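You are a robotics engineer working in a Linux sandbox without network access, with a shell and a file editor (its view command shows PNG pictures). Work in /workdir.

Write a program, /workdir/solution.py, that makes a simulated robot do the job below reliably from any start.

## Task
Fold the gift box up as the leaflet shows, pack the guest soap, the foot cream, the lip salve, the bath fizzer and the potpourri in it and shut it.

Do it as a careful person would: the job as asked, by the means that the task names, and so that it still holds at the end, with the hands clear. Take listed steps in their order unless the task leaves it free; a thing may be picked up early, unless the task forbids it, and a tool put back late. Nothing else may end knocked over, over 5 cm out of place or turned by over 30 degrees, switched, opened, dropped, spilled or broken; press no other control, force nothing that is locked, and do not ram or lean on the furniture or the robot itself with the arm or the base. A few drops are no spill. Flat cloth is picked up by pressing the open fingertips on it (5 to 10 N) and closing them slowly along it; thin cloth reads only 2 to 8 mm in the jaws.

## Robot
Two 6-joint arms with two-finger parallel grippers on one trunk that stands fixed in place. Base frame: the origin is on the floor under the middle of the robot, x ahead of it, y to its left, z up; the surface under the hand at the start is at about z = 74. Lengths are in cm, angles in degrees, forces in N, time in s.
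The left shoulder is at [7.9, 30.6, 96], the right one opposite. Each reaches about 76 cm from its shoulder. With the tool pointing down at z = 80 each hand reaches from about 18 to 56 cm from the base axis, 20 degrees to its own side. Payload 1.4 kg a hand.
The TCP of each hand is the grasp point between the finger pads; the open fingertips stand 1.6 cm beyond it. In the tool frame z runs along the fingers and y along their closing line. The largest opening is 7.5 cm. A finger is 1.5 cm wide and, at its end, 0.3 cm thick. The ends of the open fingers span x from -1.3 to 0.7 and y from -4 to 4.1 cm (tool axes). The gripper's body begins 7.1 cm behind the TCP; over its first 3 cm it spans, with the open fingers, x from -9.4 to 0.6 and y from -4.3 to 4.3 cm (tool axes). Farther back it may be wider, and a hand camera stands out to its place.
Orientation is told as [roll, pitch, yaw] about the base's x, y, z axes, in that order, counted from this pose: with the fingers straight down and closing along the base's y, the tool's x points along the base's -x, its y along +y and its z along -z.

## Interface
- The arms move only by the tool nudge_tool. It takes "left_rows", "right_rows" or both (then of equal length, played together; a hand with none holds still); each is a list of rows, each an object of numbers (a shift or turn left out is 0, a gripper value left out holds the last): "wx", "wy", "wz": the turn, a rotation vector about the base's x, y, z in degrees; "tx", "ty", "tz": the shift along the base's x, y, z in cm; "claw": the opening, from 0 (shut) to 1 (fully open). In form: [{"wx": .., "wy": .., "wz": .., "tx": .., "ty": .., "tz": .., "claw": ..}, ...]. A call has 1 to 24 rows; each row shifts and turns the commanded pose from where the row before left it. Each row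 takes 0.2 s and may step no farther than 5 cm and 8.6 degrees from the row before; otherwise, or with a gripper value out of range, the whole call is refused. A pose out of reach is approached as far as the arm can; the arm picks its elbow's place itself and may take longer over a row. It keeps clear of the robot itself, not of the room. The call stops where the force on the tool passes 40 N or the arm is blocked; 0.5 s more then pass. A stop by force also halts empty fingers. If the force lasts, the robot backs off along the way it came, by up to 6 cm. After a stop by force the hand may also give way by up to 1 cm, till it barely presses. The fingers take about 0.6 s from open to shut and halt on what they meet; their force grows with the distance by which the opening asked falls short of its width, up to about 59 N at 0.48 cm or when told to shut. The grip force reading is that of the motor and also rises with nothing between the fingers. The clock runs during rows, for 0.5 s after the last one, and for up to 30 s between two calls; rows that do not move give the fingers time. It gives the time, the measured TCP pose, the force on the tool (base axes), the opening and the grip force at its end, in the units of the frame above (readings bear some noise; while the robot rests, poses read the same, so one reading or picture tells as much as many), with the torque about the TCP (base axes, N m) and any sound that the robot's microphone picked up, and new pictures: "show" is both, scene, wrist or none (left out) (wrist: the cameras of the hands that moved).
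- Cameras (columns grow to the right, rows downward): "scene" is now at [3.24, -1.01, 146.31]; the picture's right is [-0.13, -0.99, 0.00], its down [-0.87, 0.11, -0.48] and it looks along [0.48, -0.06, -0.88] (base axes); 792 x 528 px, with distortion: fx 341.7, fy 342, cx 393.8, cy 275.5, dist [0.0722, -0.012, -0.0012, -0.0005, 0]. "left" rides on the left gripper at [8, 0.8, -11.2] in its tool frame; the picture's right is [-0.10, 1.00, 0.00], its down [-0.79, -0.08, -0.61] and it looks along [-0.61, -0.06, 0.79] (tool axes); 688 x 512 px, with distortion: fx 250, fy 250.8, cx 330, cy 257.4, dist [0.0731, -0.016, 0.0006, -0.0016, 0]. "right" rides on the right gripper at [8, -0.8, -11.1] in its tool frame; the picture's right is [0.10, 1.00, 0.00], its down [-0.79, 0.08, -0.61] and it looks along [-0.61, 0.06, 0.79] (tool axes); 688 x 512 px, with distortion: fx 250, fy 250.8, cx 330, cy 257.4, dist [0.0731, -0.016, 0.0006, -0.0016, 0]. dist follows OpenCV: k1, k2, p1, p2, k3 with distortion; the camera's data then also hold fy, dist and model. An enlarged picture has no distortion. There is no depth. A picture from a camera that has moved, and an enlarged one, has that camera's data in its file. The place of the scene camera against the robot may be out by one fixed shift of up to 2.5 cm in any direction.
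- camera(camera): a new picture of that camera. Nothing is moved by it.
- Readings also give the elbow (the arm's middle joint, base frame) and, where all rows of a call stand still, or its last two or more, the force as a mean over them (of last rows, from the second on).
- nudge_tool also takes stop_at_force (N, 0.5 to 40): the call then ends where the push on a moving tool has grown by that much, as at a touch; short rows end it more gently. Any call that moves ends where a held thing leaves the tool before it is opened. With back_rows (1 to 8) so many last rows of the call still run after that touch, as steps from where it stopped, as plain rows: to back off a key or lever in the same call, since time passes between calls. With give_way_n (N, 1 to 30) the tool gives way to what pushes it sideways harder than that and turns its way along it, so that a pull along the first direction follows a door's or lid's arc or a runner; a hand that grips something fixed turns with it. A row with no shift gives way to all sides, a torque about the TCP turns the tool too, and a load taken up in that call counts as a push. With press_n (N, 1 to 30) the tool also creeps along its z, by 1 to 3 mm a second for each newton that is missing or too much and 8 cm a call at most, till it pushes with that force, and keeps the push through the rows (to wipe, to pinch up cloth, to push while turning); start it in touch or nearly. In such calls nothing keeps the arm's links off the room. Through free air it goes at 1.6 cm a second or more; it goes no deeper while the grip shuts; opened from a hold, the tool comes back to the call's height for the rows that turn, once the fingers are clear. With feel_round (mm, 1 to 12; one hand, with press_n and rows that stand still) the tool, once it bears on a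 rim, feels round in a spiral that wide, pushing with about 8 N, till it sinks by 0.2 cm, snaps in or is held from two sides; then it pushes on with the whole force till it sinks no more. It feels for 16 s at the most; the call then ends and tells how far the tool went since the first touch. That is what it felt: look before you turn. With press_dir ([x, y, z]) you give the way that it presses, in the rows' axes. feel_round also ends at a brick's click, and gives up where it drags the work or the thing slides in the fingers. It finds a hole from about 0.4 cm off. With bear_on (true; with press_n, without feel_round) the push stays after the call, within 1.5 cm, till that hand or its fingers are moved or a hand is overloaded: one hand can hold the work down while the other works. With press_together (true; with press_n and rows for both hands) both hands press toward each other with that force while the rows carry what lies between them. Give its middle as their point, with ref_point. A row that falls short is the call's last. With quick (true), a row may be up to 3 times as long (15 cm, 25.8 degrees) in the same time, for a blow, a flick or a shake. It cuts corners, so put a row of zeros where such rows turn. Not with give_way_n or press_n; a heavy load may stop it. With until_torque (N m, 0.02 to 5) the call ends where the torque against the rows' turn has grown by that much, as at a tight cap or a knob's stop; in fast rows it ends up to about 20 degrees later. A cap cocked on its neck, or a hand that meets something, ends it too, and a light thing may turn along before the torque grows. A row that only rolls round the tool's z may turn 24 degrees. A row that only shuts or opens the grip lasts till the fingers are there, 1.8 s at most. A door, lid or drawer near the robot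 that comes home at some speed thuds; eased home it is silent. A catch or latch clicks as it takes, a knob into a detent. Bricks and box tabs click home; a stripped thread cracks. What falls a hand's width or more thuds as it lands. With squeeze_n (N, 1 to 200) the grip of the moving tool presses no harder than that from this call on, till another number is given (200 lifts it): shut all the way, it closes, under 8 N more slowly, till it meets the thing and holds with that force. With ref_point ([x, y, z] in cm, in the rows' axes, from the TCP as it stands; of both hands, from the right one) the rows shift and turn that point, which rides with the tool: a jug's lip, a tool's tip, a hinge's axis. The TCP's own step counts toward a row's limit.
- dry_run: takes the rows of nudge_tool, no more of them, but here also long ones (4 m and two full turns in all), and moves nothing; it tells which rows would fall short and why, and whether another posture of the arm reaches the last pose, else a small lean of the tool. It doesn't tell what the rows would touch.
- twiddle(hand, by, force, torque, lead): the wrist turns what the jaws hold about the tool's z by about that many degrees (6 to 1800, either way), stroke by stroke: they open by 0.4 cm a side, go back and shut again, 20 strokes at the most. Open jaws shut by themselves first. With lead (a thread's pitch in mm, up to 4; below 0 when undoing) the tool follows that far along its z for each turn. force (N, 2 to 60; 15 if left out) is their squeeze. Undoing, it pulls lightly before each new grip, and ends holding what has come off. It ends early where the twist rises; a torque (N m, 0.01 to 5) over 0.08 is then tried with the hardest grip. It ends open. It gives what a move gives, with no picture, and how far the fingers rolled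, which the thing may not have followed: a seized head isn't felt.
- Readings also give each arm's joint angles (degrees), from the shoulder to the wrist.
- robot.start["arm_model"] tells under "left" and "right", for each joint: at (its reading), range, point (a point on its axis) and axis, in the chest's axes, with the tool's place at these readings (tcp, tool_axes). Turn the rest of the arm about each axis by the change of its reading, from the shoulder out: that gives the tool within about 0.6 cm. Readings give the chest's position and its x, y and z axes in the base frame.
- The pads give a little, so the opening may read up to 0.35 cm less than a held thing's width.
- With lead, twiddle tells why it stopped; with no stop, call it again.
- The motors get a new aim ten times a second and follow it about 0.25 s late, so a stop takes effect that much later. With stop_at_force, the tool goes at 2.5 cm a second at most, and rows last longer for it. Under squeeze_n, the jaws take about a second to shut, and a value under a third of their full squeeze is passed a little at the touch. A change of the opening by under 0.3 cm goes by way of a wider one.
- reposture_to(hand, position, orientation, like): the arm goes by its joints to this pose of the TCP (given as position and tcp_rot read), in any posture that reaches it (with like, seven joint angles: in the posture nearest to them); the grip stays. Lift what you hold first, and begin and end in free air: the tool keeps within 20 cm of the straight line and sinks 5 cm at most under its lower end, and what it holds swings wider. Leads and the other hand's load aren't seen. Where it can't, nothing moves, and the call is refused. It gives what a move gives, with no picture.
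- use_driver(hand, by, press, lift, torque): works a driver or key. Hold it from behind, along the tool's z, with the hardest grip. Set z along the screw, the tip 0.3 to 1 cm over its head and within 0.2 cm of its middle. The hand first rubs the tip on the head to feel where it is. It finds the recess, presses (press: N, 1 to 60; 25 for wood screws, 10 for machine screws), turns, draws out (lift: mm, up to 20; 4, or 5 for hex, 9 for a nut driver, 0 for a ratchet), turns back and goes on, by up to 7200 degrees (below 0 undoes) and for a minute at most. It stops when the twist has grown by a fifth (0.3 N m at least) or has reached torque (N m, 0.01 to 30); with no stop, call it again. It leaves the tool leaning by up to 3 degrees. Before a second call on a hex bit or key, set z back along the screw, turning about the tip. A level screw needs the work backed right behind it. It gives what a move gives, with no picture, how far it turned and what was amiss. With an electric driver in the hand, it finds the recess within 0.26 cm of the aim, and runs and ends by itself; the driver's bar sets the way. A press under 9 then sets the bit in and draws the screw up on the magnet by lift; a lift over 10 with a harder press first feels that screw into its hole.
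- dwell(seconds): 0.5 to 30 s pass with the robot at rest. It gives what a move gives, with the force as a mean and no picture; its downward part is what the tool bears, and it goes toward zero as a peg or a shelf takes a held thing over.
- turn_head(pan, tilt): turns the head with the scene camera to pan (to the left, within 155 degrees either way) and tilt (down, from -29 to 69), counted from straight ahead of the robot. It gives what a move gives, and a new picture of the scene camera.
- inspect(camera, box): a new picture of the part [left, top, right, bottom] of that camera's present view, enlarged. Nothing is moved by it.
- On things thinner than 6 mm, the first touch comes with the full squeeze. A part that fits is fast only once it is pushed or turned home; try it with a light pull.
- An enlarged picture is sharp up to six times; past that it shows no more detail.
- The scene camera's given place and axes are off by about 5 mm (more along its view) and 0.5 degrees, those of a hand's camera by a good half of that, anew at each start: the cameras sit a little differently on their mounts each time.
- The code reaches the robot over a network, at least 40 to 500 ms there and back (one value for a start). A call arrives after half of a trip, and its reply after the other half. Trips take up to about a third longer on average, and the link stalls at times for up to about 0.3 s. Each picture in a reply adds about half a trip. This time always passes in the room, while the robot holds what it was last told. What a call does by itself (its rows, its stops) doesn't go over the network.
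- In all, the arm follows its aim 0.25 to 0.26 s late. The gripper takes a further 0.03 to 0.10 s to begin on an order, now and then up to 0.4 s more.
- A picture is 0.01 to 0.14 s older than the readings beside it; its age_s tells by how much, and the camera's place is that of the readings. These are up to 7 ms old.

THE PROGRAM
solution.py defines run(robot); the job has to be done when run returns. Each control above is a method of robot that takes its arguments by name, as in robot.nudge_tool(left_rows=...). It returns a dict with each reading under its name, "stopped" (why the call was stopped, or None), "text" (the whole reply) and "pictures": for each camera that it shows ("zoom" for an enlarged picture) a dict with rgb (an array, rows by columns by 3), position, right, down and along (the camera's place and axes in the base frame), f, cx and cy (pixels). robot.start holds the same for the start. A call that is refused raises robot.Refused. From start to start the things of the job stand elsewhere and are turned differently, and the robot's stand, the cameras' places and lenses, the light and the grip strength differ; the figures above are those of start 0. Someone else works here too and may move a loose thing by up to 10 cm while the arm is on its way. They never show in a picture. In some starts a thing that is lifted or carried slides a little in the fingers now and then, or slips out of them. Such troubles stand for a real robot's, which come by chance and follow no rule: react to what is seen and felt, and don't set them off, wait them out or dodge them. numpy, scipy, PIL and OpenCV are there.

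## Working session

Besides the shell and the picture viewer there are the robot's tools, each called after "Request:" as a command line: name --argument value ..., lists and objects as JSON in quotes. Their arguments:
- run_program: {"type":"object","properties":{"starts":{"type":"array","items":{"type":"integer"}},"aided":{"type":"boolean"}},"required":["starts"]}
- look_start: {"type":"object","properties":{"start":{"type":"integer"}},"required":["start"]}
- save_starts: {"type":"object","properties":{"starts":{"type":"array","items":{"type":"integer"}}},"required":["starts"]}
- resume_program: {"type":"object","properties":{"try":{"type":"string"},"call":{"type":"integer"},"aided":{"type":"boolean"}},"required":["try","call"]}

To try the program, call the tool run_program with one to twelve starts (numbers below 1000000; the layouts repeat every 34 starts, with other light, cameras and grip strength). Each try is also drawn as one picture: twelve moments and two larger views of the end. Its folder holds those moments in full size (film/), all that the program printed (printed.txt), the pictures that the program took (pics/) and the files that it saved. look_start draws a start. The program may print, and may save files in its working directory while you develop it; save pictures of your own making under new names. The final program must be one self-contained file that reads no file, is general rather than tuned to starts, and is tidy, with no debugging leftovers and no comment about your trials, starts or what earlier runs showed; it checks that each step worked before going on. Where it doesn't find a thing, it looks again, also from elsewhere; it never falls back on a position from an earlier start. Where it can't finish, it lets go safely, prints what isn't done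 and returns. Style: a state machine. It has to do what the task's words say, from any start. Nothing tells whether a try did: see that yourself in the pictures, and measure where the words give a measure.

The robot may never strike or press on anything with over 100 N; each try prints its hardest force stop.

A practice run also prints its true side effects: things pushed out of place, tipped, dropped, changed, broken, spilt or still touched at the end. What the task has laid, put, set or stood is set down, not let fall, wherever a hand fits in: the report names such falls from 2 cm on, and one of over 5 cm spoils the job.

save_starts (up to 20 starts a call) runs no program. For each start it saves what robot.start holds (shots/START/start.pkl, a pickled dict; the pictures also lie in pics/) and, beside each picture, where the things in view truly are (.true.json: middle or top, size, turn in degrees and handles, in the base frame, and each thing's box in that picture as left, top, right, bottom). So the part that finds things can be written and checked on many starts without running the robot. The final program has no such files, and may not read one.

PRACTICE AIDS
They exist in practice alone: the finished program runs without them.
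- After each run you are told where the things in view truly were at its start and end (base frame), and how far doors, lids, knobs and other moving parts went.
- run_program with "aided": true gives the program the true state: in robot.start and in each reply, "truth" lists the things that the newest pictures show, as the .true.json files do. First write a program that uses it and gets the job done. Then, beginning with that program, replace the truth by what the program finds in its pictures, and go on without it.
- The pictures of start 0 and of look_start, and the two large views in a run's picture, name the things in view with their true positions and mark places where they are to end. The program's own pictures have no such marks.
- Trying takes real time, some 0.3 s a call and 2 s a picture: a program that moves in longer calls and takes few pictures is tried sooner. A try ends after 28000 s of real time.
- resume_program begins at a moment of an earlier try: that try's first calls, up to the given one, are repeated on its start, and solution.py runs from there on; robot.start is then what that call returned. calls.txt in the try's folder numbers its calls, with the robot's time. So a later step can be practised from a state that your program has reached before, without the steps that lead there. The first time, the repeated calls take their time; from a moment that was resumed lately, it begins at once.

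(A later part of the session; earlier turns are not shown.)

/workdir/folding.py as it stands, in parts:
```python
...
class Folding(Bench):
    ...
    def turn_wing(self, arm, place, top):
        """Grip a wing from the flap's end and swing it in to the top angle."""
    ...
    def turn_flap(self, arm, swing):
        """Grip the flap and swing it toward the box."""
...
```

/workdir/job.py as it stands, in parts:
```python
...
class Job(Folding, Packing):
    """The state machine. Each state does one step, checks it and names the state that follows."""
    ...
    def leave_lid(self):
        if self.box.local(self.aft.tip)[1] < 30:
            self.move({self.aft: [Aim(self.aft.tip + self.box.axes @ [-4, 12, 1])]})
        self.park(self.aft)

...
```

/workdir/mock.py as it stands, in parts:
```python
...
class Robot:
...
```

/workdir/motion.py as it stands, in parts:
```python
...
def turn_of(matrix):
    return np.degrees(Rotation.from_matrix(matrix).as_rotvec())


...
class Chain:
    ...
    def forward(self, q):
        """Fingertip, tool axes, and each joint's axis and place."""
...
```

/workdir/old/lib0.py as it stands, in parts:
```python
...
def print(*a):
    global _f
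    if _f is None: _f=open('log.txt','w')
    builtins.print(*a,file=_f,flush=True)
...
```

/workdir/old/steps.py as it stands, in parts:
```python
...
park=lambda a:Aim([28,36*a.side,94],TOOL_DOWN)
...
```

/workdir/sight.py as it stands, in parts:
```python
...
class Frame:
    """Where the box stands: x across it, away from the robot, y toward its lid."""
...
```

```bash
cd /workdir && cat dev.py mock.py mk.sh lg.sh mont.py solution.py
```

```text
# practice-only harness: logging + state pickles
import re,os,sys,pickle,time,builtins,traceback
import numpy as np
from job import *
import motion,sight,bench,packing,job as jobmod
np.set_printoptions(suppress=True,precision=1,linewidth=250)
AB={'near side':'Ns','far side':'Fs','near front ear':'Nfe','far front ear':'Ffe','near back ear':'Nbe','far back ear':'Fbe','front':'fw','top':'top','inner':'in','back':'bw','lid':'lid','near wing':'Nw','far wing':'Fw','flap':'flap'}
START=int(os.getcwd().split('start')[-1].split('_')[0]) if 'start' in os.getcwd() else 0
class G: meas={};margin=False;f=None;job=None;T={};now={};n=0;t=0;zoom=();last={};hand=1
def log(*a):
    if G.f is None: G.f=open('log.txt','w')
    if G.meas: builtins.print('MEAS',*G.meas.values(),file=G.f);G.meas={}
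    builtins.print(' '.join(' '.join(map(str,a)).split()).replace('[ ','[').replace(' ]',']'),file=G.f,flush=True)
def upd(r):
    G.now={}
    for t in r.get('truth',[]):
        if t['name']=='gift box': G.hand=1 if abs(t['yaw'])<90 else -1
    for t in r.get('truth',[]):
        k=t['name'].replace('gift box ','').replace('lid wing','wing').replace('lid flap','flap').replace('wall top','top').replace(' wall','')
        a,b=('near','far')[::G.hand];G.now[k.replace('left',a).replace('right',b)]=t
    if 'lid' in G.now and 'gift box' in G.now and 'back' not in G.now and 'pivot' in G.now['lid']:
        t=G.now['gift box'];p=turn(-UP*t['yaw'])@(np.array(G.now['lid']['pivot'])-t['centre']);G.now['back']={'now':np.degrees(np.arctan2(p[2],p[1]-9.17))}
    G.T.update(G.now)
def tbox():
    t=G.T.get('gift box')
    return t and Frame(*t['centre'][:2],(t['yaw']+90)%180-90,G.hand)
def changes():
    o=''
    if 'gift box' in G.now:
        t=G.now['gift box'];s=f'{tbox().place}'+(f't{t["tilt"]}' if t['tilt'] else '')
        if s!=G.last.get('box'): o+=' box'+s;G.last['box']=s
    for k,v in AB.items():
        if k in G.now and 'now' in G.now[k] and abs(G.now[k]['now']-G.last.get(k,0))>1.5: G.last[k]=G.now[k]['now'];o+=f' {v}={G.last[k]:.0f}'
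    for i in G.job.items:
        if i.name in G.now:
            t=G.now[i.name];c=np.array(t['centre'])
            if np.linalg.norm(c-G.last.setdefault(i.name,c))>.25: G.last[i.name]=c;o+=f' {i.name[-5:]}{c}{t["yaw"]:.0f}'+(f't{t["tilt"]}' if t.get('tilt') else '')
    return o
class Proxy:
    def __init__(s,robot): s.r=robot;s.start=robot.start;s.Refused=robot.Refused
    def __getattr__(s,name):
        def call(**k):
            try: r=getattr(s.r,name)(**k)
            except s.Refused as e: log('REFUSED',name,str(e)[:200]);raise
            finally: G.n+=1
            upd(r);G.t=r.get('time',G.t)
            if name not in('nudge_tool','dwell'): return r
            f=sys._getframe(1)
            while f.f_code.co_filename.endswith(('motion.py','dev.py')): f=f.f_back
            tag=f.f_code.co_name;j=G.job;o=f'[{G.n}] {tag}:{f.f_lineno}';box=j.box or Frame(0,0,0,1)
            if tag in('park','stand_back','calibrate','fly','transfer'): box=Frame(0,0,0,1)
            tip=None
            for a in j.body.arms:
                a.read(r)
                if a.name+'_rows' in k:
                    at,R=a.chain.forward(a.q)[:2];tip=a.seen_tip;o+=f' {a.name[0]}{box.local(a.seen_tip)}'
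                    if len(k[a.name+'_rows'])<24:
                        o+=f' e{(a.seen_tip-a.tip)@box.axes}';e=turn_of(a.seen_R@a.R.T)@box.axes
                        if abs(e).max()>2.5: o+=f' r{np.round(e).astype(int)}'
                        if np.linalg.norm(turn_of(R@a.R.T))>1 or np.linalg.norm(at-a.tip)>.1: o+=f' MISS{np.round(a.q).astype(int)}'
                    o+=f' F{np.round(np.array(r[a.name+"_force"])@box.axes).astype(int)} w{a.opening:.2f}'
            ex={k:v for k,v in r.items() if not k.startswith(('left_','right_','chest','head','left joints','right joints','stops so')) and k not in('text','time','truth','pictures') and v}
            c=changes();L,R=j.body.arms
            if G.margin and tip is not None and np.linalg.norm(L.seen_tip-R.seen_tip)<32:
                a=L if 'left_rows' in k else R;d=s.dry_run(**{a.name+'_rows':[dict(ty=-a.side*.5)]*8})
                m=re.search(r'ows? (\d+)[^.]*other arm',d['text']);c=(f' GAP{(int(m[1])-1)/2}' if m else '')+c
            if c or ex or 'MISS' in o or tag not in('park','stand_back','calibrate','fly','rise','hand','press'): log(o+c,'!!'+str(list(ex.values()))[:200] if ex else '')
            if tag in G.zoom and j.eyes.ahead:
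                if tip is not None: G.tip=tip
                u,v=j.eyes.ahead.pixel(G.tip);w=G.zoom[tag];u=np.clip(u,w/2,792-w/2);v=np.clip(v,w/3,528-w/3)
                s.inspect(camera='scene',box=[int(u-w/2),int(v-w/3),int(u+w/2),int(v+w/3)])
            return r
        return call
def wrap(cls,name,after):
    old=getattr(cls,name)
    def new(s,*a,**k):
        t=time.process_time();r=old(s,*a,**k);G.cpu=time.process_time()-t;after(s,r,*a);return r
    setattr(cls,name,new)
wrap(Picture,'fit',lambda s,r,*a:setattr(G,'share',r[1]))
wrap(Bench,'look',lambda s,r,*a:log(f'[{G.n}] LOOK',s.box.place,'err',tbox() and s.box.place-tbox().place,f'share {G.share:.2f}',changes()))
def _meas(s,r,hs):
    for h in hs: t=G.T.get(h,{}).get('now',np.nan);G.meas[h]=f'{AB[h]}:{s.angles[h]}/{t:.0f}'+('' if h in G.now else '?')
wrap(Bench,'measure',_meas)
wrap(Eyes,'find_fingertips',lambda s,r,arm:log(' tips',r,np.round(arm.camera_shift,2).tolist()))
def _cal(s,r,views):
    m=np.array([np.r_[s.chain.forward(q)[0]-t,turn_of(s.chain.forward(q)[1]@R.T)] for q,t,R in views] or [np.zeros(6)])
    log(' CAL',s.name,r,len(views),'rms',np.round(m.std(0),2).tolist(),'shift',views and s.chain.forward(views[0][0])[0]-s.told.forward(views[0][0])[0])
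wrap(Arm,'calibrate',_cal)
def _find(s,r,p,*a):
    t=G.T.get(s.name);cam='scene' if p.eye[2]>130 else 'hand'
    if r and t: log(f'[{G.n}] FIND',s.name[-5:],cam,s.centre[:2],'err',(s.centre-t['centre'])[:2],'' if s.round else round((s.yaw-t['yaw']+90)%180-90))
    else: log(f'[{G.n}] FIND',s.name[-5:],cam,r and s.centre)
wrap(Item,'find',_find)
wrap(Packing,'plan',lambda s,r,arm,item,*a:log(' PLAN',item.name,arm.name,r and f'across {r[0].across} lean {r[0].lean} head {r[1]:.0f} -> {r[2][:2]} box{s.box.local(r[2])[:2]} {r[3]:.0f}',f'cpu {G.cpu:.1f}'))
jobmod.print=lambda *a:(log('PRINT',*a),builtins.print(*a))
Job.FRESH=lambda:dict(squared=set())
class P(pickle.Pickler):
    def persistent_id(s,o): return 'robot' if isinstance(o,Proxy) else None
def go(robot,stop=None,resume=None,zoom={},state=None,limit=2400,margin=False):
    proxy=Proxy(robot);upd(robot.start);G.zoom=zoom;G.margin=margin
    if resume:
        import glob
        class U(pickle.Unpickler):
            def persistent_load(s,i): return proxy
        run,name=resume[START] if isinstance(resume,dict) else resume
        f=glob.glob(f'/workdir/runs/{run}_start{START}/state_*{name}.pkl')[0];G.job=j=U(open(f,'rb')).load();G.n=int(f.split('state_')[1][:3])
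        j.state=state or j.state;j.tries={};j.__dict__={**Job.FRESH(),**j.__dict__}
    else: G.job=j=Job(proxy)
    t0=None
    try:
        while j.state!=stop:
            t0=G.t if not t0 else t0
            if G.t-t0>limit: break
            log(f'=== {j.state} call {G.n} t {G.t:.0f}'+(f' edge {j.edge}' if j.state=='calibrate' else ''))
            j.picture=None;j.body.reply={}
            if j.eyes.ahead is not None and j.state!='calibrate': a=j.eyes.ahead;a.red=a.blue=a.pink=None;a.light=np.zeros(a.light.shape,bool)
            P(open(f'state_{G.n:03d}_{j.state}{j.tries.get(j.state,0)}.pkl','wb')).dump(j)
            if not j.advance(): break
    except Exception: log(traceback.format_exc()[-900:]);j.let_go()
    log(f'=== END {j.state} call {G.n} t {G.t:.0f}',' '.join(f'{v}={G.T[k]["now"]:.0f}' for k,v in AB.items() if 'now' in G.T.get(k,{})))
    if j.state==stop: j.picture=None;j.body.reply={};P(open(f'state_{G.n:03d}_{j.state}0.pkl','wb')).dump(j)
# offline kinematic smoke test: python3 mock.py starts...   (no vision, no physics)
import sys,pickle,json,glob,time
from job import *
import job as J
np.set_printoptions(suppress=True,precision=1,linewidth=250)
EDGE={0:23,1:20,2:23.5,3:27.5,4:27.75,5:19.75,6:32.5,7:20,8:22.75,9:23.5,10:26,11:23,12:28,13:28,14:28,15:33,16:23,17:23,18:22,19:31}
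class Robot:
    class Refused(Exception): pass
    start=pickle.load(open('/workdir/shots/1/start.pkl','rb'))
def caller():
    f=sys._getframe(2)
    while f.f_code.co_filename.endswith(('motion.py','mock.py')): f=f.f_back
    return f
class M: rows=0;notes={}
def send(s,rows,o):
    M.rows+=max(map(len,rows.values()))+4
    for a in rows:
        a.seen_q=a.q;a.seen_tip,a.seen_R=a.chain.forward(a.q)[:2];f=caller();n=f.f_code.co_name
        a.opening=float(a.width) if a.width>0 else f.f_locals['grip'].width if 'grip' in f.f_locals else (f.f_locals['low']+f.f_locals['high'])/2 if n=='grip' else .85 if n=='roll_front' else .2
    s.heard='click, click'
row=Arm.row;inv=Chain.inverse
def inverse(s,tip,R,q):
    r=inv(s,tip,R,q)
    if sys._getframe(1).f_code.co_name=='move':
        at,T=s.forward(r[0])[:2];k=caller().f_code.co_name+':'+str(caller().f_lineno);e=np.linalg.norm(turn_of(T@R.T))
        if e>3 and not k.startswith(('rise','release')): M.notes[k+' deg']=max(M.notes.get(k+' deg',0),round(e))
    return r
def row2(s,q,w,F):
    at,T=s.chain.forward(q)[:2];c=at+T@CAMERA;b=at-12*T[:,2];k=caller().f_code.co_name+':'+str(caller().f_lineno)
    if c[0]<18.5 and c[2]<91 or b[0]<22.5 and b[2]<93: M.notes[k+' TRUNK']=(round(c[0]),round(b[0]))
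    return row(s,q,w,F)
Body.send=send;Chain.inverse=inverse;Arm.row=row2
def wait(s,t): M.rows+=5*t
Body.wait=wait
class Pic:
    def __getattr__(s,k): return lambda *a,**kw:1.
Bench.look=lambda s,*a:setattr(s,'picture',Pic());Bench.measure=lambda s,h:0
Packing.seek=lambda s,i:None;Packing.spot_in=lambda s,*a:True;Item.find=lambda s,*a:False;Eyes.hand=lambda s,a:None
roll=Folding.roll_side
def roll2(s,arm,sec,hinge): roll(s,arm,sec,hinge);s.box=s.box.moved([(hinge-HALF_WIDTH*sec.out)[0],0,0])
Folding.roll_side=roll2
plan=Packing.plan
def plan2(s,arm,item,*a):
    t=time.time();r=plan(s,arm,item,*a)
    M.plans.append(f'{item.name[-5:]}{np.round(item.centre[:2]).astype(int)}'+(f'a{r[0].across}l{r[0].lean}h{r[1]%360:.0f}>{s.box.local(r[2])[:2] if s.over_base(r[2]) else np.round(r[2][:2]).astype(int)}h{r[3]%360:.0f}' if r else 'NONE')+(f' cpu{time.time()-t:.0f}' if time.time()-t>2 else ''));return r
Packing.plan=plan2
def trial(n,verbose=True):
    T={}
    for f in glob.glob(f'/workdir/shots/{n}/pics/*.true.json'):
        d=json.load(open(f))
        for t in (d if isinstance(d,list) else d.get('things',d)): T[t['name']]=t
    j=Job(Robot());b=T['gift box'];j.box=Frame(*b['centre'][:2],(b['yaw']+90)%180-90,1 if abs(b['yaw'])<90 else -1);j.edge=EDGE[n]
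    j.aft,j.fore=j.body.arms[::j.box.hand]
    for i in j.items: i.centre=np.r_[T[i.name]['centre'][:2],74];i.yaw=T[i.name]['yaw']
    j.state='clear';M.rows=0;M.notes={};M.plans=[];j.stand_back()
    while j.advance(): pass
    print(n,j.state,f't={M.rows/5:.0f}',M.notes)
    if verbose: print('    ',' '.join(' '.join(M.plans).split()).replace('[ ','['))
if __name__=='__main__':
    for n in sys.argv[2:] or range(20): trial(int(n),sys.argv[1]=='v')
# mk.sh "args of dev.go"
printf "import sys; sys.path.insert(0,'/workdir')\nimport dev\ndef run(robot): dev.go(robot,$1)\n" > /workdir/solution.py
# lg.sh RUN regex [cols] [tail]
for d in /workdir/runs/$1*; do echo "== $(basename $d)"; grep -E "${2:-.}" $d/log.txt | cut -c1-${3:-170} | tail -n ${4:-60}; done
import sys,glob,numpy as np,cv2
from PIL import Image
# mont.py run pattern cols width
run=sorted(glob.glob(f'runs/{sys.argv[1]}*'))[-1]
fs=sorted(f for p in sys.argv[2].split(',') for f in glob.glob(f'{run}/{p}'))
cols=int(sys.argv[3]) if len(sys.argv)>3 else 3;w=int(sys.argv[4]) if len(sys.argv)>4 else 520
if len(sys.argv)>5: a,b=sys.argv[5].split(':');fs=fs[int(a) if a else None:int(b) if b else None]
h=w*2//3;ims=[]
for f in fs:
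    im=Image.open(f).convert('RGB');k=min(w/im.width,h/im.height);im=np.array(im.resize((int(im.width*k),int(im.height*k)),Image.LANCZOS))
    o=np.zeros((h,w,3),'u1');o[:im.shape[0],:im.shape[1]]=im
    cv2.putText(o,f.split('/')[-1][:-4],(3,14),0,.5,(0,0,255),2);ims.append(o)
while len(ims)%cols: ims.append(0*ims[0])
Image.fromarray(np.vstack([np.hstack(ims[i:i+cols]) for i in range(0,len(ims),cols)])).save('pics/m.png');print(run,len(fs))
import sys; sys.path.insert(0,'/workdir')
import dev
def run(robot): dev.go(robot,resume=('050','drag0'),limit=130,margin=True)
```

```bash
cd /workdir && sed -i 's/j.stand_back()/j.park()/' mock.py && nproc && time (for s in 0 3 6 7 10 12 14; do python3 mock.py v $s > /tmp/mock_$s.txt 2>&1 & done; wait); for s in 0 3 6 7 10 12 14; do tail -n 8 /tmp/mock_$s.txt | cut -c1-900; done
```

```text
2
0 done t=831 {'turn_wing:218 deg': 18, 'turn_wing:220 deg': 9, 'turn_wing:222 deg': 4, 'leave_lid:262 deg': 11, 'grip:109 deg': 11, 'turn_flap:236 deg': 4, 'release:115 TRUNK': (18, 25)}
     ourri[28 11]a270l0h287>[30 48]h30 izzer[49 37]a0l0h14>[50 48]h30 ourri[30 48]a270l10h30>[31 -14]h285 cpu4 izzer[50 48]a0l20h15>[42 -13]h270 cpu3 ourri[31 -14]a0l10h15>[4.3 4.7]h0 izzer[42 -13]a0l15h90>[-4.4 4.6]h15 salve[58 -39]a0l10h354>[-1. -0.1]h45 soap[37 -39]a0l10h356>[4.8 -3.3]h90 cream[55 -49]a180l15h38>[-2.8 -4.9]h0
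pack: no way to move the lip salve
pack: no way to move the lip salve
pack: no way to move the lip salve
pack: no way to move the lip salve
pack: no way to move the lip salve
pack: no way to move the lip salve
3 pack t=934 {'turn_wing:218 deg': 18, 'turn_wing:220 deg': 9, 'turn_wing:222 deg': 4, 'leave_lid:262 deg': 11, 'grip:109 deg': 11, 'turn_flap:236 deg': 4, 'release:115 TRUNK': (18, 25)}
     ourri[53 29]a270l0h0>[49 48]h30 izzer[41 26]a0l0h356>[38 48]h15 ourri[49 48]a270l10h30>[36 -13]h270 cpu4 izzer[38 48]a0l25h30>[32 -22]h300 cpu6 ourri[36 -13]a90l15h90>[2.8 4.7]h90 izzer[32 -22]a0l10h15>[-4.4 4.6]h15 salve[74 -30]NONE salve[74 -30]NONE salve[74 -30]NONE salve[74 -30]NONE salve[74 -30]NONE salve[74 -30]NONE salve[74 -30]NONE salve[74 -30]NONE salve[74 -30]NONE salve[74 -30]NONE salve[74 -30]NONE salve[74 -30]NONE salve[74 -30]NONE salve[74 -30]NONE salve[74 -30]NONE salve[74 -30]NONE salve[74 -30]NONE salve[74 -30]NONE salve[74 -30]NONE salve[74 -30]NONE salve[74 -30]NONE salve[74 -30]NONE salve[74 -30]NONE salve[74 -30]NONE salve[74 -30]NONE salve[74 -30]NONE salve[74 -30]NONE salve[74 -30]NONE salve[74 -30]NONE salve[74 -30]NONE salve[74 -30]NONE salve[74 -30]NONE salve[74 -30]NONE salve[74 -30]NONE salve[74 -30]NONE salve[74 -30]NONE salve[74 -30]NONE salve[74 -30]
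6 done t=875 {'roll_side:74 deg': 5, 'turn_wing:218 deg': 23, 'turn_wing:220 deg': 12, 'turn_wing:222 deg': 6, 'leave_lid:262 deg': 9, 'grip:109 deg': 16, 'turn_flap:236 deg': 4}
     ourri[41 42]a0l0h59>[40 48]h30 izzer[56 44]a0l10h10>[54 48]h30 cream[37 -19]a180l0h97>[50 -36]h330 ourri[40 48]a0l20h30>[40 -14]h270 cpu4 izzer[54 48]a0l30h15>[48 -13]h300 cpu5 ourri[40 -14]a90l10h0>[2.8 3.7]h90 izzer[48 -13]a0l15h90>[-4.4 4.6]h15 salve[43 -41]a0l10h344>[-1.5 -0.6]h30 soap[69 -25]NONE soap[69 -25]a90l40h339>[50 -26]h0 soap[50 -26]a90l10h0>[4.3 -3.3]h0 cream[50 -36]a180l10h330>[-2.8 -4.9]h0
7 done t=854 {'turn_wing:218 deg': 18, 'turn_wing:220 deg': 9, 'turn_wing:222 deg': 4, 'leave_lid:262 deg': 11, 'grip:109 deg': 11, 'turn_flap:236 deg': 4, 'release:115 TRUNK': (18, 25)}
     soap[29 -30]a270l0h356>[30 -48]h330 cream[38 -40]a0l0h28>[40 -50]h345 salve[61 -30]a0l20h6>[38 14]h90 soap[30 -48]a270l10h330>[31 14]h15 cpu3 cream[40 -50]a0l25h345>[44 13]h75 cpu3 ourri[52 36]a180l10h1>[4.3 4.7]h0 izzer[38 38]a0l10h21>[-4.4 4.6]h345 salve[38 14]a0l10h345>[-1. -0.1]h315 soap[31 14]a180l10h285>[4.8 -3.3]h270 cream[44 13]a0l10h75>[-2.8 -4.9]h0
10 done t=854 {'turn_wing:218 deg': 18, 'turn_wing:220 deg': 9, 'turn_wing:222 deg': 4, 'leave_lid:262 deg': 11, 'grip:109 deg': 11, 'turn_flap:236 deg': 4, 'release:115 TRUNK': (18, 25)}
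     ourri[43 23]a180l0h300>[43 48]h30 izzer[36 33]a0l0h2>[31 48]h30 ourri[43 48]a180l10h30>[32 -14]h285 cpu4 izzer[31 48]a0l20h45>[42 -13]h270 cpu3 ourri[32 -14]a270l10h15>[2.8 4.2]h90 izzer[42 -13]a0l15h90>[-4.4 4.6]h15 salve[42 -50]a0l10h336>[-1. -0.6]h45 soap[30 -52]a180l10h29>[4.8 -3.3]h90 cream[68 -37]NONE cream[68 -37]a180l45h34>[50 -36]h0 cream[50 -36]a180l10h0>[-2.8 -4.9]h0
12 done t=829 {'turn_wing:218 deg': 19, 'turn_wing:220 deg': 10, 'turn_wing:222 deg': 4, 'leave_lid:262 deg': 10, 'grip:109 deg': 11, 'turn_flap:236 deg': 4, 'release:115 TRUNK': (18, 26)}
     salve[33 -24]a0l0h358>[33 -36]h345 soap[34 -16]a180l0h314>[42 -39]h345 ourri[61 53]a90l30h47>[42 -18]h345 izzer[52 47]a0l10h17>[34 -13]h255 cpu3 ourri[42 -18]a90l10h345>[2.8 4.2]h90 izzer[34 -13]a0l15h90>[-4.4 4.6]h15 salve[33 -36]a0l10h345>[-1. -0.6]h45 soap[42 -39]a180l10h345>[4.8 -3.3]h90 cream[48 -30]a180l10h82>[-2.8 -4.9]h0
14 done t=847 {'turn_wing:218 deg': 19, 'turn_wing:220 deg': 10, 'turn_wing:222 deg': 4, 'leave_lid:262 deg': 10, 'grip:109 deg': 11, 'turn_flap:236 deg': 4, 'release:115 TRUNK': (18, 26)}
     izzer[46 41]a0l0h15>[46 48]h30 ourri[66 39]a180l30h354>[42 -18]h345 izzer[46 48]a0l10h30>[34 -13]h255 cpu3 ourri[42 -18]a180l10h345>[4.3 4.7]h0 izzer[34 -13]a0l15h90>[-4.4 4.6]h15 salve[68 -7]NONE salve[68 -7]a0l45h24>[50 -18]h0 salve[50 -18]a0l10h15>[-1. -0.1]h45 soap[65 -44]NONE soap[65 -44]a270l30h327>[50 -32]h0 soap[50 -32]a270l10h0>[4.3 -3.3]h0 cream[50 -44]a180l10h293>[-2.8 -4.9]h0
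real	0m37.339s
user	1m9.412s
sys	0m2.138s
```

```bash
cd /workdir && cat > /tmp/w.py <<'E'
import sys;sys.path.insert(0,'/workdir')
from mock import *
j=Job(Robot());j.box=Frame(37,1,0,1);j.edge=23;j.aft,j.fore=j.body.arms;j.park()
print(j.aft.chain.limits)
j.angles.update(back=42,lid=28)
mv=j.body.move
def move(paths,**k):
    mv(paths,**k)
    for a in paths:
        at,R=a.chain.forward(a.q)[:2];print(sys._getframe(1).f_lineno,np.round(a.q),at,turn_of(R@a.R.T)@a.R)
j.move=move
j.turn_wing(j.aft,'far',148);j.leave_lid();j.turn_wing(j.aft,'near',155);j.leave_lid();j.turn_flap(j.aft,85)
E
python3 /tmp/w.py; grep -n -i -A22 "def wing" old/steps.py | cut -c1-220 | head -50
```

```text
[[-148.  -88.   15.  -88.    2. -118.]
 [ 173.  118.  175.   88.  178.  118.]]
218 [ 7. 46. 59. 73. 70.  7.] [48.2 18.2 89.1] [-0.  0.  0.]
109 [ 7. 46. 59. 73. 70.  7.] [48.2 18.2 89.1] [-0.  0.  0.]
220 [  23.   17.  100.   56.   80. -116.] [42.6 15.3 90.2] [ 0.6  4.4 -8.3]
222 [ 20.  32.  76.  66.  74. -68.] [45.3 14.6 90.4] [-0. -0.  0.]
115 [ 15.  28.  57.  86.  74. -71.] [ 45.3  17.9 101.4] [-3.9 -1.1  0.3]
262 [ -2.  14.  74.  86.  73. -88.] [ 41.3  29.9 102.4] [-6.   0.4  0.3]
218 [  33.  -25.  142.   50.   82. -116.] [25.8 18.2 89.1] [ 2.5  8.  -8.5]
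109 [  34.  -24.  141.   50.   81. -116.] [25.9 17.2 89.5] [ 2.   7.  -7.6]
220 [ 16.   8. 113.  53.  71.  -8.] [31.5 17.  89.6] [0. 0. 0.]
222 [ 28.  -4. 123.  52.  73. -62.] [28.7 15.4 90.2] [-0.  0. -0.]
115 [ 20.  -8. 101.  80.  71. -71.] [ 28.7  19.3 101. ] [-0.  0. -0.]
262 [ -8. -26. 111.  86.  74. -96.] [ 24.7  31.3 101.9] [-10.    4.8  -0.7]
109 [  6.   2. 107.  54.  72.  11.] [37.  20.6 95.6] [-0.  0.  0.]
236 [ 39.  40.  88.  86. 148.  46.] [37.  22.8 91.3] [ 2.5 -2.7  0.1]
238 [ 34.  22.  85.  77. 123.  31.] [37.  18.9 95.4] [-0.  0. -0.]
115 [ 39.  20.  76.  86. 123.  35.] [ 35.4  16.  100.4] [ 2.6 -3.7 -0. ]
112:def wing(b,arm,f,sx,b0,top,up=0):
113-    bw,ld=lid_now(b)
114-    def P(be,s=12.5,w=None,turn=None,up=0,rho=3):
115-        d=lambda a:sx*X*cosd(a)+yz(ld+up+90)*sind(a)
116-        return f.aim(np.array([8.2*sx,9.17,.15])+5.08*yz(bw+up)+s*yz(ld+up)+rho*d(be),-yz(ld+up),-d(be if turn is None else turn),w)
117-    b.travel({arm:P(0,24,6,b0)})
118-    b.move({arm:[P(0,12.5,6,b0),STAY,P(b0,w=0),STAY,STAY]},step=1.5);b.st('grip',[arm],f)
119-    b.move({arm:[P(b0+(top-b0)*t,up=up*t) for t in np.linspace(0,1,12)[1:]]});b.hear(b.robot.dwell(seconds=7));b.st('top',[arm],f);b.zoom(f.at(0,15,12),300)
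120-    b.move({arm:[P(88+(top-88)*t,up=up*t) for t in np.linspace(1,0,6)[1:]]+[Aim(width=1.5),STAY,P(88,24)]});b.st('rest',[arm],f)
121-def flap(b,arm,f):
122-    bw,ld=lid_now(b);n=Fold(b,arm,f,Y,-X,0*X,15)
123-    def P(down,fd,rho=1.8,w=None): return n.pose(np.array([0,9.17,.15])+5.08*yz(bw-down)+17.32*yz(ld-down)+rho*yz(fd),90-fd,w)
124-    b.travel({arm:P(0,ld,8,6)})
125-    b.move({arm:[P(0,ld),Aim(width=0),STAY,STAY]});n.st('grip')
126-    b.move({arm:[P(15*t,ld+85*t) for t in np.linspace(0,1,6)[1:]]});n.st('flap');b.zoom(f.at(0,15,12),300)
127-    b.move({arm:[P(0,ld+50),Aim(width=3),STAY,P(0,ld+50,8)]});n.st('rest')
128-
129-def scoop(n,holder,reach,tilt=35,N=10,pitch=9,heel=9.3):
130-    b,arm,out,f=n.b,n.arm,n.out,n.f
131-    b.travel({arm:n.outer(out*(reach+1.5)+6*UP,tilt,7.5)})
132-    b.move({arm:[n.outer(out*(reach+1.5)+.8*UP,tilt,7.5)]})
133-    tip,R=holder.tip,holder.R;Q=turn(np.cross(f.axes@out,UP)*pitch);P=f.at(-heel*out)
134-    b.move({holder:[Aim(force=UP),Aim(P+Q@(tip-P)+UP,Q@R),STAY]},swing=4);n.st('pitched')
```

```bash
cd /workdir && sh mk.sh "limit=1300,margin=True"
```

```text
(no output)
```

Request:
run_program --starts '[0,4,6,7,1]' --aided true

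```text
start 0: the program ran to its end; ended at 530 s after 319 calls; force stops 1, the hardest at 40 N; side effects: none; picture: runs/054_start0/film.png
truly, at the start (base frame, cm): gift box middle [42.8, -14.4, 74.1], turned -22.0 degrees; guest soap middle [36.8, -38.8, 75.0], turned -4.0 degrees; gift box inside top [42.8, -14.3, 74.3], turned -22.0 degrees; foot cream middle [54.9, -48.8, 75.0], turned -142.0 degrees; lip salve middle [57.5, -39.0, 74.8], turned -171.0 degrees; bath fizzer middle [49.0, 37.0, 75.0], turned 44.0 degrees; potpourri middle [28.2, 11.4, 75.0], turned 17.0 degrees; gift box inner wall middle [36.2, -30.6, 74.1], turned to 0.0 degrees (shut 90.0, open 0.0); gift box wall top middle [37.3, -28.0, 74.1], turned to -0.0 degrees (shut 90.0, open 0.0); gift box front wall middle [38.4, -25.3, 74.1], turned to -0.0 degrees (shut 90.0, open 0.0); gift box left front ear middle [28.0, -21.1, 74.1], turned to -0.0 degrees (shut 90.0, open 0.0); gift box right front ear middle [48.7, -29.5, 74.1], turned to -0.0 degrees (shut 90.0, open 0.0); gift box left side middle [32.4, -10.2, 74.1], turned to 0.0 degrees (shut 90.0, open 0.0); gift box right side middle [53.2, -18.6, 74.1], turned to 0.0 degrees (shut 90.0, open 0.0); gift box left lid wing middle [42.0, 11.0, 74.1], turned to 0.0 degrees (shut 90.0, open 0.0); gift box back wall middle [47.1, -3.5, 74.1], turned to -0.0 degrees (shut 90.0, open 0.0)
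truly, at the end (base frame, cm): gift box middle [37.5, 2.7, 74.1], turned -4.0 degrees; guest soap middle [36.8, -38.8, 75.0], turned -4.0 degrees; gift box inside top [37.5, 2.8, 74.3], turned -4.0 degrees; foot cream middle [54.9, -48.8, 75.0], turned -142.0 degrees; lip salve middle [57.5, -39.0, 74.8], turned -171.0 degrees; bath fizzer middle [48.3, 48.2, 75.0], turned 59.0 degrees; potpourri middle [30.8, 48.6, 75.0], turned 120.0 degrees; gift box lid flap middle [39.9, 36.2, 74.2], turned to 0.1 degrees (shut 90.0, open 0.0); gift box left lid wing middle [29.0, 26.6, 74.2], turned to 1.1 degrees (shut 90.0, open 0.0); gift box lid middle [39.1, 25.5, 74.2], turned to -0.0 degrees (shut 90.0, open 0.0); gift box left back ear middle [32.1, 12.7, 76.9], turned to 72.9 degrees (shut 90.0, open 0.0); gift box inner wall middle [36.2, -14.8, 74.3], turned to -0.0 degrees (shut 90.0, open 0.0); gift box right lid wing middle [49.3, 25.1, 74.2], turned to 1.1 degrees (shut 90.0, open 0.0); gift box left front ear middle [27.1, -8.3, 76.6], turned to -15.0 degrees (shut 90.0, open 0.0); gift box back wall middle [38.3, 14.4, 74.2], turned to 0.0 degrees (shut 90.0, open 0.0); gift box wall top middle [36.5, -11.9, 74.2], turned to 0.7 degrees (shut 90.0, open 0.0)
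truly, parts that move: gift box inner wall turns from 90 (shut) to 0 (open) degrees: 0 at the start, 0 to 0 on the way, -0 at the end; gift box wall top turns from 90 (shut) to 0 (open) degrees: -0 at the start, -0 to 1 on the way, 0.7 at the end; gift box front wall turns from 90 (shut) to 0 (open) degrees: -0 at the start, -0 to 2 on the way, 0.6 at the end; gift box left front ear turns from 90 (shut) to 0 (open) degrees: -0 at the start, -33.3 to 0.1 on the way, -15 at the end; gift box right front ear turns from 90 (shut) to 0 (open) degrees: -0 at the start, -19.7 to 1.1 on the way, -7 at the end; gift box left side turns from 90 (shut) to 0 (open) degrees: 0 at the start, 0 to 148.1 on the way, 85.2 at the end; gift box right side turns from 90 (shut) to 0 (open) degrees: 0 at the start, 0 to 143.3 on the way, 79.9 at the end; gift box left lid wing turns from 90 (shut) to 0 (open) degrees: 0 at the start, 0 to 1.4 on the way, 1.1 at the end
ears: stopped in row 22 (right hand): the force on the tool passed its limit at 40 N (the readings are from after the stop); the commanded pose is now the measured one
ears: the card is not in the jaws
ears: the card is not in the jaws
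ears: the card is not in the jaws
ears: the card is not in the jaws

start 4: the program ran to its end; ended at 604 s after 341 calls; force stops 1, the hardest at 40 N; side effects: none; picture: runs/054_start4/film.png
truly, at the start (base frame, cm): gift box middle [50.1, -7.8, 74.1], turned -24.0 degrees; guest soap middle [41.4, -42.3, 75.0], turned -79.0 degrees; gift box inside top [50.2, -7.6, 74.3], turned -24.0 degrees; foot cream middle [51.8, -36.8, 75.0], turned 77.0 degrees; lip salve middle [43.4, -34.9, 74.8], turned 161.0 degrees; bath fizzer middle [33.9, 13.2, 75.0], turned 168.0 degrees; potpourri middle [37.2, 20.2, 75.0], turned 87.0 degrees; gift box inner wall middle [42.9, -23.7, 74.1], turned to 0.0 degrees (shut 90.0, open 0.0); gift box wall top middle [44.1, -21.1, 74.1], turned to -0.0 degrees (shut 90.0, open 0.0); gift box left front ear middle [35.0, -13.8, 74.1], turned to -0.0 degrees (shut 90.0, open 0.0); gift box front wall middle [45.3, -18.5, 74.1], turned to -0.0 degrees (shut 90.0, open 0.0); gift box left side middle [39.9, -3.1, 74.1], turned to 0.0 degrees (shut 90.0, open 0.0); gift box left back ear middle [44.8, 7.5, 74.1], turned to 0.0 degrees (shut 90.0, open 0.0); gift box right front ear middle [55.4, -23.1, 74.1], turned to -0.0 degrees (shut 90.0, open 0.0); gift box left lid wing middle [50.5, 17.6, 74.1], turned to 0.0 degrees (shut 90.0, open 0.0); gift box back wall middle [55.0, 2.9, 74.1], turned to -0.0 degrees (shut 90.0, open 0.0)
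truly, at the end (base frame, cm): gift box middle [37.1, 2.6, 74.1], turned -3.0 degrees; guest soap middle [41.4, -42.3, 75.0], turned -79.0 degrees; gift box inside top [37.1, 2.8, 74.3], turned -3.0 degrees; foot cream middle [51.8, -36.8, 75.0], turned 77.0 degrees; lip salve middle [43.4, -34.9, 74.8], turned 161.0 degrees; bath fizzer middle [46.1, 48.3, 75.0], turned -132.0 degrees; potpourri middle [37.4, 48.4, 75.0], turned 119.0 degrees; gift box lid flap middle [39.1, 36.2, 74.2], turned to 0.3 degrees (shut 90.0, open 0.0); gift box left lid wing middle [28.3, 26.5, 74.2], turned to 0.1 degrees (shut 90.0, open 0.0); gift box lid middle [38.5, 25.5, 74.2], turned to -0.0 degrees (shut 90.0, open 0.0); gift box left back ear middle [31.7, 12.7, 76.8], turned to 72.3 degrees (shut 90.0, open 0.0); gift box right lid wing middle [48.7, 25.3, 74.2], turned to 1.1 degrees (shut 90.0, open 0.0); gift box inner wall middle [36.1, -14.8, 74.3], turned to -0.0 degrees (shut 90.0, open 0.0); gift box left front ear middle [27.0, -8.4, 76.7], turned to -14.8 degrees (shut 90.0, open 0.0); gift box back wall middle [37.8, 14.3, 74.2], turned to 0.0 degrees (shut 90.0, open 0.0); gift box wall top middle [36.3, -12.0, 74.2], turned to 0.6 degrees (shut 90.0, open 0.0)
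truly, parts that move: gift box inner wall turns from 90 (shut) to 0 (open) degrees: 0 at the start, 0 to 0 on the way, -0 at the end; gift box wall top turns from 90 (shut) to 0 (open) degrees: -0 at the start, -0 to 0.9 on the way, 0.6 at the end; gift box left front ear turns from 90 (shut) to 0 (open) degrees: -0 at the start, -32.3 to -0 on the way, -14.8 at the end; gift box front wall turns from 90 (shut) to 0 (open) degrees: -0 at the start, -0.3 to 1.6 on the way, 0.5 at the end; gift box left side turns from 90 (shut) to 0 (open) degrees: 0 at the start, 0 to 147.9 on the way, 88 at the end; gift box left back ear turns from 90 (shut) to 0 (open) degrees: 0 at the start, -32.2 to 137.9 on the way, 72.3 at the end; gift box right front ear turns from 90 (shut) to 0 (open) degrees: -0 at the start, -25.9 to 1 on the way, -10.9 at the end; gift box left lid wing turns from 90 (shut) to 0 (open) degrees: 0 at the start, 0 to 0.2 on the way, 0.1 at the end
drag: the box is out of reach
ears: stopped in row 22 (right hand): the force on the tool passed its limit at 40 N (the readings are from after the stop) (hand on the other arm); the commanded pose is now the measured one
ears: the card is not in the jaws
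ears: the card is not in the jaws
ears: the card is not in the jaws
ears: the card is not in the jaws
ears: the card is not in the jaws

start 6: the program ran to its end; ended at 597 s after 368 calls; force stops 0; side effects: none; picture: runs/054_start6/film.png
truly, at the start (base frame, cm): gift box middle [50.7, -0.3, 74.1], turned 16.0 degrees; guest soap middle [69.4, -25.2, 75.0], turned -111.0 degrees; gift box inside top [50.7, -0.2, 74.3], turned 16.0 degrees; foot cream middle [36.6, -19.4, 75.0], turned -83.0 degrees; lip salve middle [43.1, -41.4, 74.8], turned 164.0 degrees; bath fizzer middle [55.8, 43.6, 75.0], turned -50.0 degrees; potpourri middle [40.7, 42.0, 75.0], turned 59.0 degrees; gift box left front ear middle [43.3, -14.8, 74.1], turned to -0.0 degrees (shut 90.0, open 0.0); gift box left side middle [39.9, -3.5, 74.1], turned to 0.0 degrees (shut 90.0, open 0.0); gift box front wall middle [54.0, -11.6, 74.1], turned to -0.0 degrees (shut 90.0, open 0.0); gift box wall top middle [54.8, -14.4, 74.1], turned to -0.0 degrees (shut 90.0, open 0.0); gift box inner wall middle [55.6, -17.1, 74.1], turned to 0.0 degrees (shut 90.0, open 0.0); gift box lid flap middle [41.2, 32.0, 74.1], turned to 0.0 degrees (shut 90.0, open 0.0); gift box left back ear middle [36.7, 7.7, 74.1], turned to 0.0 degrees (shut 90.0, open 0.0); gift box right front ear middle [64.8, -8.4, 74.1], turned to -0.0 degrees (shut 90.0, open 0.0); gift box back wall middle [47.4, 10.9, 74.1], turned to -0.0 degrees (shut 90.0, open 0.0)
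truly, at the end (base frame, cm): gift box middle [40.6, 3.4, 74.1], turned -1.0 degrees; guest soap middle [69.4, -25.2, 75.0], turned -111.0 degrees; gift box inside top [40.6, 3.5, 74.3], turned -1.0 degrees; foot cream middle [37.4, -35.7, 75.0], turned -150.0 degrees; lip salve middle [43.1, -41.4, 74.8], turned 164.0 degrees; bath fizzer middle [53.5, 48.4, 75.0], turned -34.0 degrees; potpourri middle [40.2, 48.5, 75.0], turned 30.0 degrees; gift box left lid wing middle [30.8, 26.8, 74.2], turned to 0.1 degrees (shut 90.0, open 0.0); gift box lid flap middle [41.2, 37.0, 74.2], turned to 0.3 degrees (shut 90.0, open 0.0); gift box lid middle [41.0, 26.3, 74.2], turned to -0.0 degrees (shut 90.0, open 0.0); gift box left back ear middle [34.8, 13.0, 76.8], turned to 75.9 degrees (shut 90.0, open 0.0); gift box inner wall middle [40.3, -14.1, 74.2], turned to 0.2 degrees (shut 90.0, open 0.0); gift box right lid wing middle [51.2, 26.4, 74.2], turned to 1.1 degrees (shut 90.0, open 0.0); gift box left front ear middle [30.8, -8.1, 76.7], turned to -16.7 degrees (shut 90.0, open 0.0); gift box back wall middle [40.8, 15.1, 74.2], turned to 0.0 degrees (shut 90.0, open 0.0)
truly, parts that move: gift box left front ear turns from 90 (shut) to 0 (open) degrees: -0 at the start, -37.1 to 0.1 on the way, -16.7 at the end; gift box left side turns from 90 (shut) to 0 (open) degrees: 0 at the start, 0 to 149.1 on the way, 88 at the end; gift box front wall turns from 90 (shut) to 0 (open) degrees: -0 at the start, -0.2 to 2.2 on the way, 0.4 at the end; gift box wall top turns from 90 (shut) to 0 (open) degrees: -0 at the start, -0 to 0.6 on the way, 0.4 at the end; gift box inner wall turns from 90 (shut) to 0 (open) degrees: 0 at the start, 0 to 0.2 on the way, 0.2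 at the end; gift box lid flap turns from 90 (shut) to 0 (open) degrees: 0 at the start, 0 to 0.4 on the way, 0.3 at the end; gift box left back ear turns from 90 (shut) to 0 (open) degrees: 0 at the start, -37.1 to 131.9 on the way, 75.9 at the end; gift box right front ear turns from 90 (shut) to 0 (open) degrees: -0 at the start, -24.1 to 1.1 on the way, -9.5 at the end
near_side: row 17 (row 17: the arm would meet the other arm; short by 0.6 cm and 1.0 degrees)
near_side: row 17 (row 17: the arm would meet the other arm; short by 0.6 cm and 1.0 degrees)
ears: the card is not in the jaws
ears: the card is not in the jaws
ears: the card is not in the jaws
ears: the card is not in the jaws
ears: the card is not in the jaws

start 7: the program ran to its end; ended at 528 s after 317 calls; force stops 0; side effects: none; picture: runs/054_start7/film.png
truly, at the start (base frame, cm): gift box middle [36.7, 12.2, 74.1], turned -160.0 degrees; guest soap middle [29.0, -30.3, 75.0], turned 86.0 degrees; gift box inside top [36.8, 12.0, 74.3], turned -160.0 degrees; foot cream middle [38.2, -39.5, 75.0], turned 28.0 degrees; lip salve middle [60.8, -30.4, 74.8], turned 6.0 degrees; bath fizzer middle [37.7, 38.4, 75.0], turned 51.0 degrees; potpourri middle [51.9, 36.1, 75.0], turned -179.0 degrees; gift box right side middle [26.2, 8.3, 74.1], turned to 0.0 degrees (shut 90.0, open 0.0); gift box right front ear middle [22.2, 19.4, 74.1], turned to -0.0 degrees (shut 90.0, open 0.0); gift box front wall middle [32.7, 23.2, 74.1], turned to -0.0 degrees (shut 90.0, open 0.0); gift box wall top middle [31.8, 25.9, 74.1], turned to -0.0 degrees (shut 90.0, open 0.0); gift box right back ear middle [30.2, -2.6, 74.1], turned to 0.0 degrees (shut 90.0, open 0.0); gift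 box back wall middle [40.7, 1.1, 74.1], turned to -0.0 degrees (shut 90.0, open 0.0); gift box inner wall middle [30.8, 28.6, 74.1], turned to 0.0 degrees (shut 90.0, open 0.0); gift box left side middle [47.3, 16.0, 74.1], turned to 0.0 degrees (shut 90.0, open 0.0); gift box left front ear middle [43.3, 27.0, 74.1], turned to -0.0 degrees (shut 90.0, open 0.0)
truly, at the end (base frame, cm): gift box middle [37.9, -2.4, 74.1], turned -178.0 degrees; guest soap middle [29.6, -48.1, 75.0], turned 59.0 degrees; gift box inside top [37.9, -2.6, 74.3], turned -178.0 degrees; foot cream middle [39.9, -49.6, 75.0], turned -30.0 degrees; lip salve middle [60.8, -30.4, 74.8], turned 6.0 degrees; bath fizzer middle [37.7, 38.4, 75.0], turned 51.0 degrees; potpourri middle [51.9, 36.1, 75.0], turned -179.0 degrees; gift box lid flap middle [38.9, -36.1, 74.2], turned to 0.2 degrees (shut 90.0, open 0.0); gift box right lid wing middle [28.4, -26.0, 74.2], turned to 1.2 degrees (shut 90.0, open 0.0); gift box lid middle [38.6, -25.4, 74.1], turned to -0.0 degrees (shut 90.0, open 0.0); gift box right back ear middle [32.2, -11.8, 76.8], turned to 82.1 degrees (shut 90.0, open 0.0); gift box inner wall middle [37.3, 15.0, 74.2], turned to 0.3 degrees (shut 90.0, open 0.0); gift box left lid wing middle [48.8, -25.4, 74.2], turned to 1.1 degrees (shut 90.0, open 0.0); gift box right front ear middle [28.0, 8.9, 76.7], turned to -15.5 degrees (shut 90.0, open 0.0); gift box back wall middle [38.2, -14.2, 74.1], turned to 0.0 degrees (shut 90.0, open 0.0); gift box wall top middle [37.4, 12.2, 74.2], turned to 0.6 degrees (shut 90.0, open 0.0)
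truly, parts that move: gift box right side turns from 90 (shut) to 0 (open) degrees: 0 at the start, 0 to 148.4 on the way, 88.1 at the end; gift box right front ear turns from 90 (shut) to 0 (open) degrees: -0 at the start, -34.3 to 0.1 on the way, -15.5 at the end; gift box front wall turns from 90 (shut) to 0 (open) degrees: -0 at the start, -0 to 2 on the way, 0.3 at the end; gift box wall top turns from 90 (shut) to 0 (open) degrees: -0 at the start, -0 to 0.8 on the way, 0.6 at the end; gift box right back ear turns from 90 (shut) to 0 (open) degrees: 0 at the start, -34.2 to 144 on the way, 82.1 at the end; gift box back wall turns from 90 (shut) to 0 (open) degrees: -0 at the start, -1.9 to 7.8 on the way, 0 at the end; gift box inner wall turns from 90 (shut) to 0 (open) degrees: 0 at the start, 0 to 0.4 on the way, 0.3 at the end; gift box left side turns from 90 (shut) to 0 (open) degrees: 0 at the start, 0 to 141.7 on the way, 84.2 at the end
ears: the card is not in the jaws
ears: the card is not in the jaws
ears: the card is not in the jaws
ears: the card is not in the jaws
ears: the card is not in the jaws

start 1: the program ran to its end; ended at 602 s after 321 calls; force stops 0; side effects: none; picture: runs/054_start1/film.png
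truly, at the start (base frame, cm): gift box middle [37.3, 1.4, 74.1], turned 5.0 degrees; guest soap middle [28.0, -28.6, 75.0], turned 35.0 degrees; gift box inside top [37.3, 1.6, 74.3], turned 5.0 degrees; foot cream middle [46.4, -26.6, 75.0], turned -51.0 degrees; lip salve middle [44.1, -41.9, 74.8], turned 8.0 degrees; bath fizzer middle [41.1, 45.9, 75.0], turned -169.0 degrees; potpourri middle [58.6, 37.3, 75.0], turned 101.0 degrees; gift box lid flap middle [34.3, 35.0, 74.1], turned to 0.0 degrees (shut 90.0, open 0.0); gift box lid middle [35.3, 24.3, 74.1], turned to 0.0 degrees (shut 90.0, open 0.0); gift box right lid wing middle [45.4, 25.5, 74.1], turned to 0.0 degrees (shut 90.0, open 0.0); gift box left lid wing middle [25.1, 23.7, 74.1], turned to 0.0 degrees (shut 90.0, open 0.0); gift box inner wall middle [38.8, -15.9, 74.1], turned to 0.0 degrees (shut 90.0, open 0.0); gift box back wall middle [36.2, 13.1, 74.1], turned to -0.0 degrees (shut 90.0, open 0.0); gift box left front ear middle [27.1, -11.2, 74.1], turned to -0.0 degrees (shut 90.0, open 0.0); gift box wall top middle [38.5, -13.1, 74.1], turned to -0.0 degrees (shut 90.0, open 0.0); gift box right back ear middle [47.4, 14.1, 74.1], turned to 0.0 degrees (shut 90.0, open 0.0)
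truly, at the end (base frame, cm): gift box middle [36.9, 1.8, 74.1], turned -1.0 degrees; guest soap middle [29.1, -36.5, 75.0], turned -15.0 degrees; gift box inside top [36.9, 2.0, 74.3], turned -1.0 degrees; foot cream middle [49.8, -36.7, 75.0], turned -30.0 degrees; lip salve middle [44.1, -41.9, 74.8], turned 8.0 degrees; bath fizzer middle [41.1, 45.9, 75.0], turned -169.0 degrees; potpourri middle [58.6, 37.3, 75.0], turned 101.0 degrees; gift box lid flap middle [37.5, 35.5, 74.2], turned to 0.2 degrees (shut 90.0, open 0.0); gift box left lid wing middle [27.1, 25.3, 74.2], turned to 1.1 degrees (shut 90.0, open 0.0); gift box lid middle [37.3, 24.8, 74.2], turned to -0.0 degrees (shut 90.0, open 0.0); gift box right lid wing middle [47.5, 24.9, 74.2], turned to 1.1 degrees (shut 90.0, open 0.0); gift box left back ear middle [31.2, 11.1, 76.8], turned to 83.3 degrees (shut 90.0, open 0.0); gift box inner wall middle [36.6, -15.6, 74.3], turned to 0.3 degrees (shut 90.0, open 0.0); gift box left front ear middle [27.1, -9.6, 76.7], turned to -16.3 degrees (shut 90.0, open 0.0); gift box back wall middle [37.1, 13.6, 74.2], turned to 0.0 degrees (shut 90.0, open 0.0); gift box wall top middle [36.6, -12.8, 74.2], turned to 0.6 degrees (shut 90.0, open 0.0)
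truly, parts that move: gift box lid flap turns from 90 (shut) to 0 (open) degrees: 0 at the start, 0 to 0.3 on the way, 0.2 at the end; gift box lid turns from 90 (shut) to 0 (open) degrees: 0 at the start, -0.8 to 2.2 on the way, -0 at the end; gift box right lid wing turns from 90 (shut) to 0 (open) degrees: 0 at the start, 0 to 2.8 on the way, 1.1 at the end; gift box left lid wing turns from 90 (shut) to 0 (open) degrees: 0 at the start, 0 to 1.4 on the way, 1.1 at the end; gift box inner wall turns from 90 (shut) to 0 (open) degrees: 0 at the start, 0 to 0.4 on the way, 0.3 at the end; gift box back wall turns from 90 (shut) to 0 (open) degrees: -0 at the start, -1.8 to 7.8 on the way, 0 at the end; gift box left front ear turns from 90 (shut) to 0 (open) degrees: -0 at the start, -35.1 to -0 on the way, -16.3 at the end; gift box wall top turns from 90 (shut) to 0 (open) degrees: -0 at the start, -0 to 0.7 on the way, 0.6 at the end
ears: the card is not in the jaws
ears: the card is not in the jaws
ears: the card is not in the jaws
ears: the card is not in the jaws
ears: the card is not in the jaws
```

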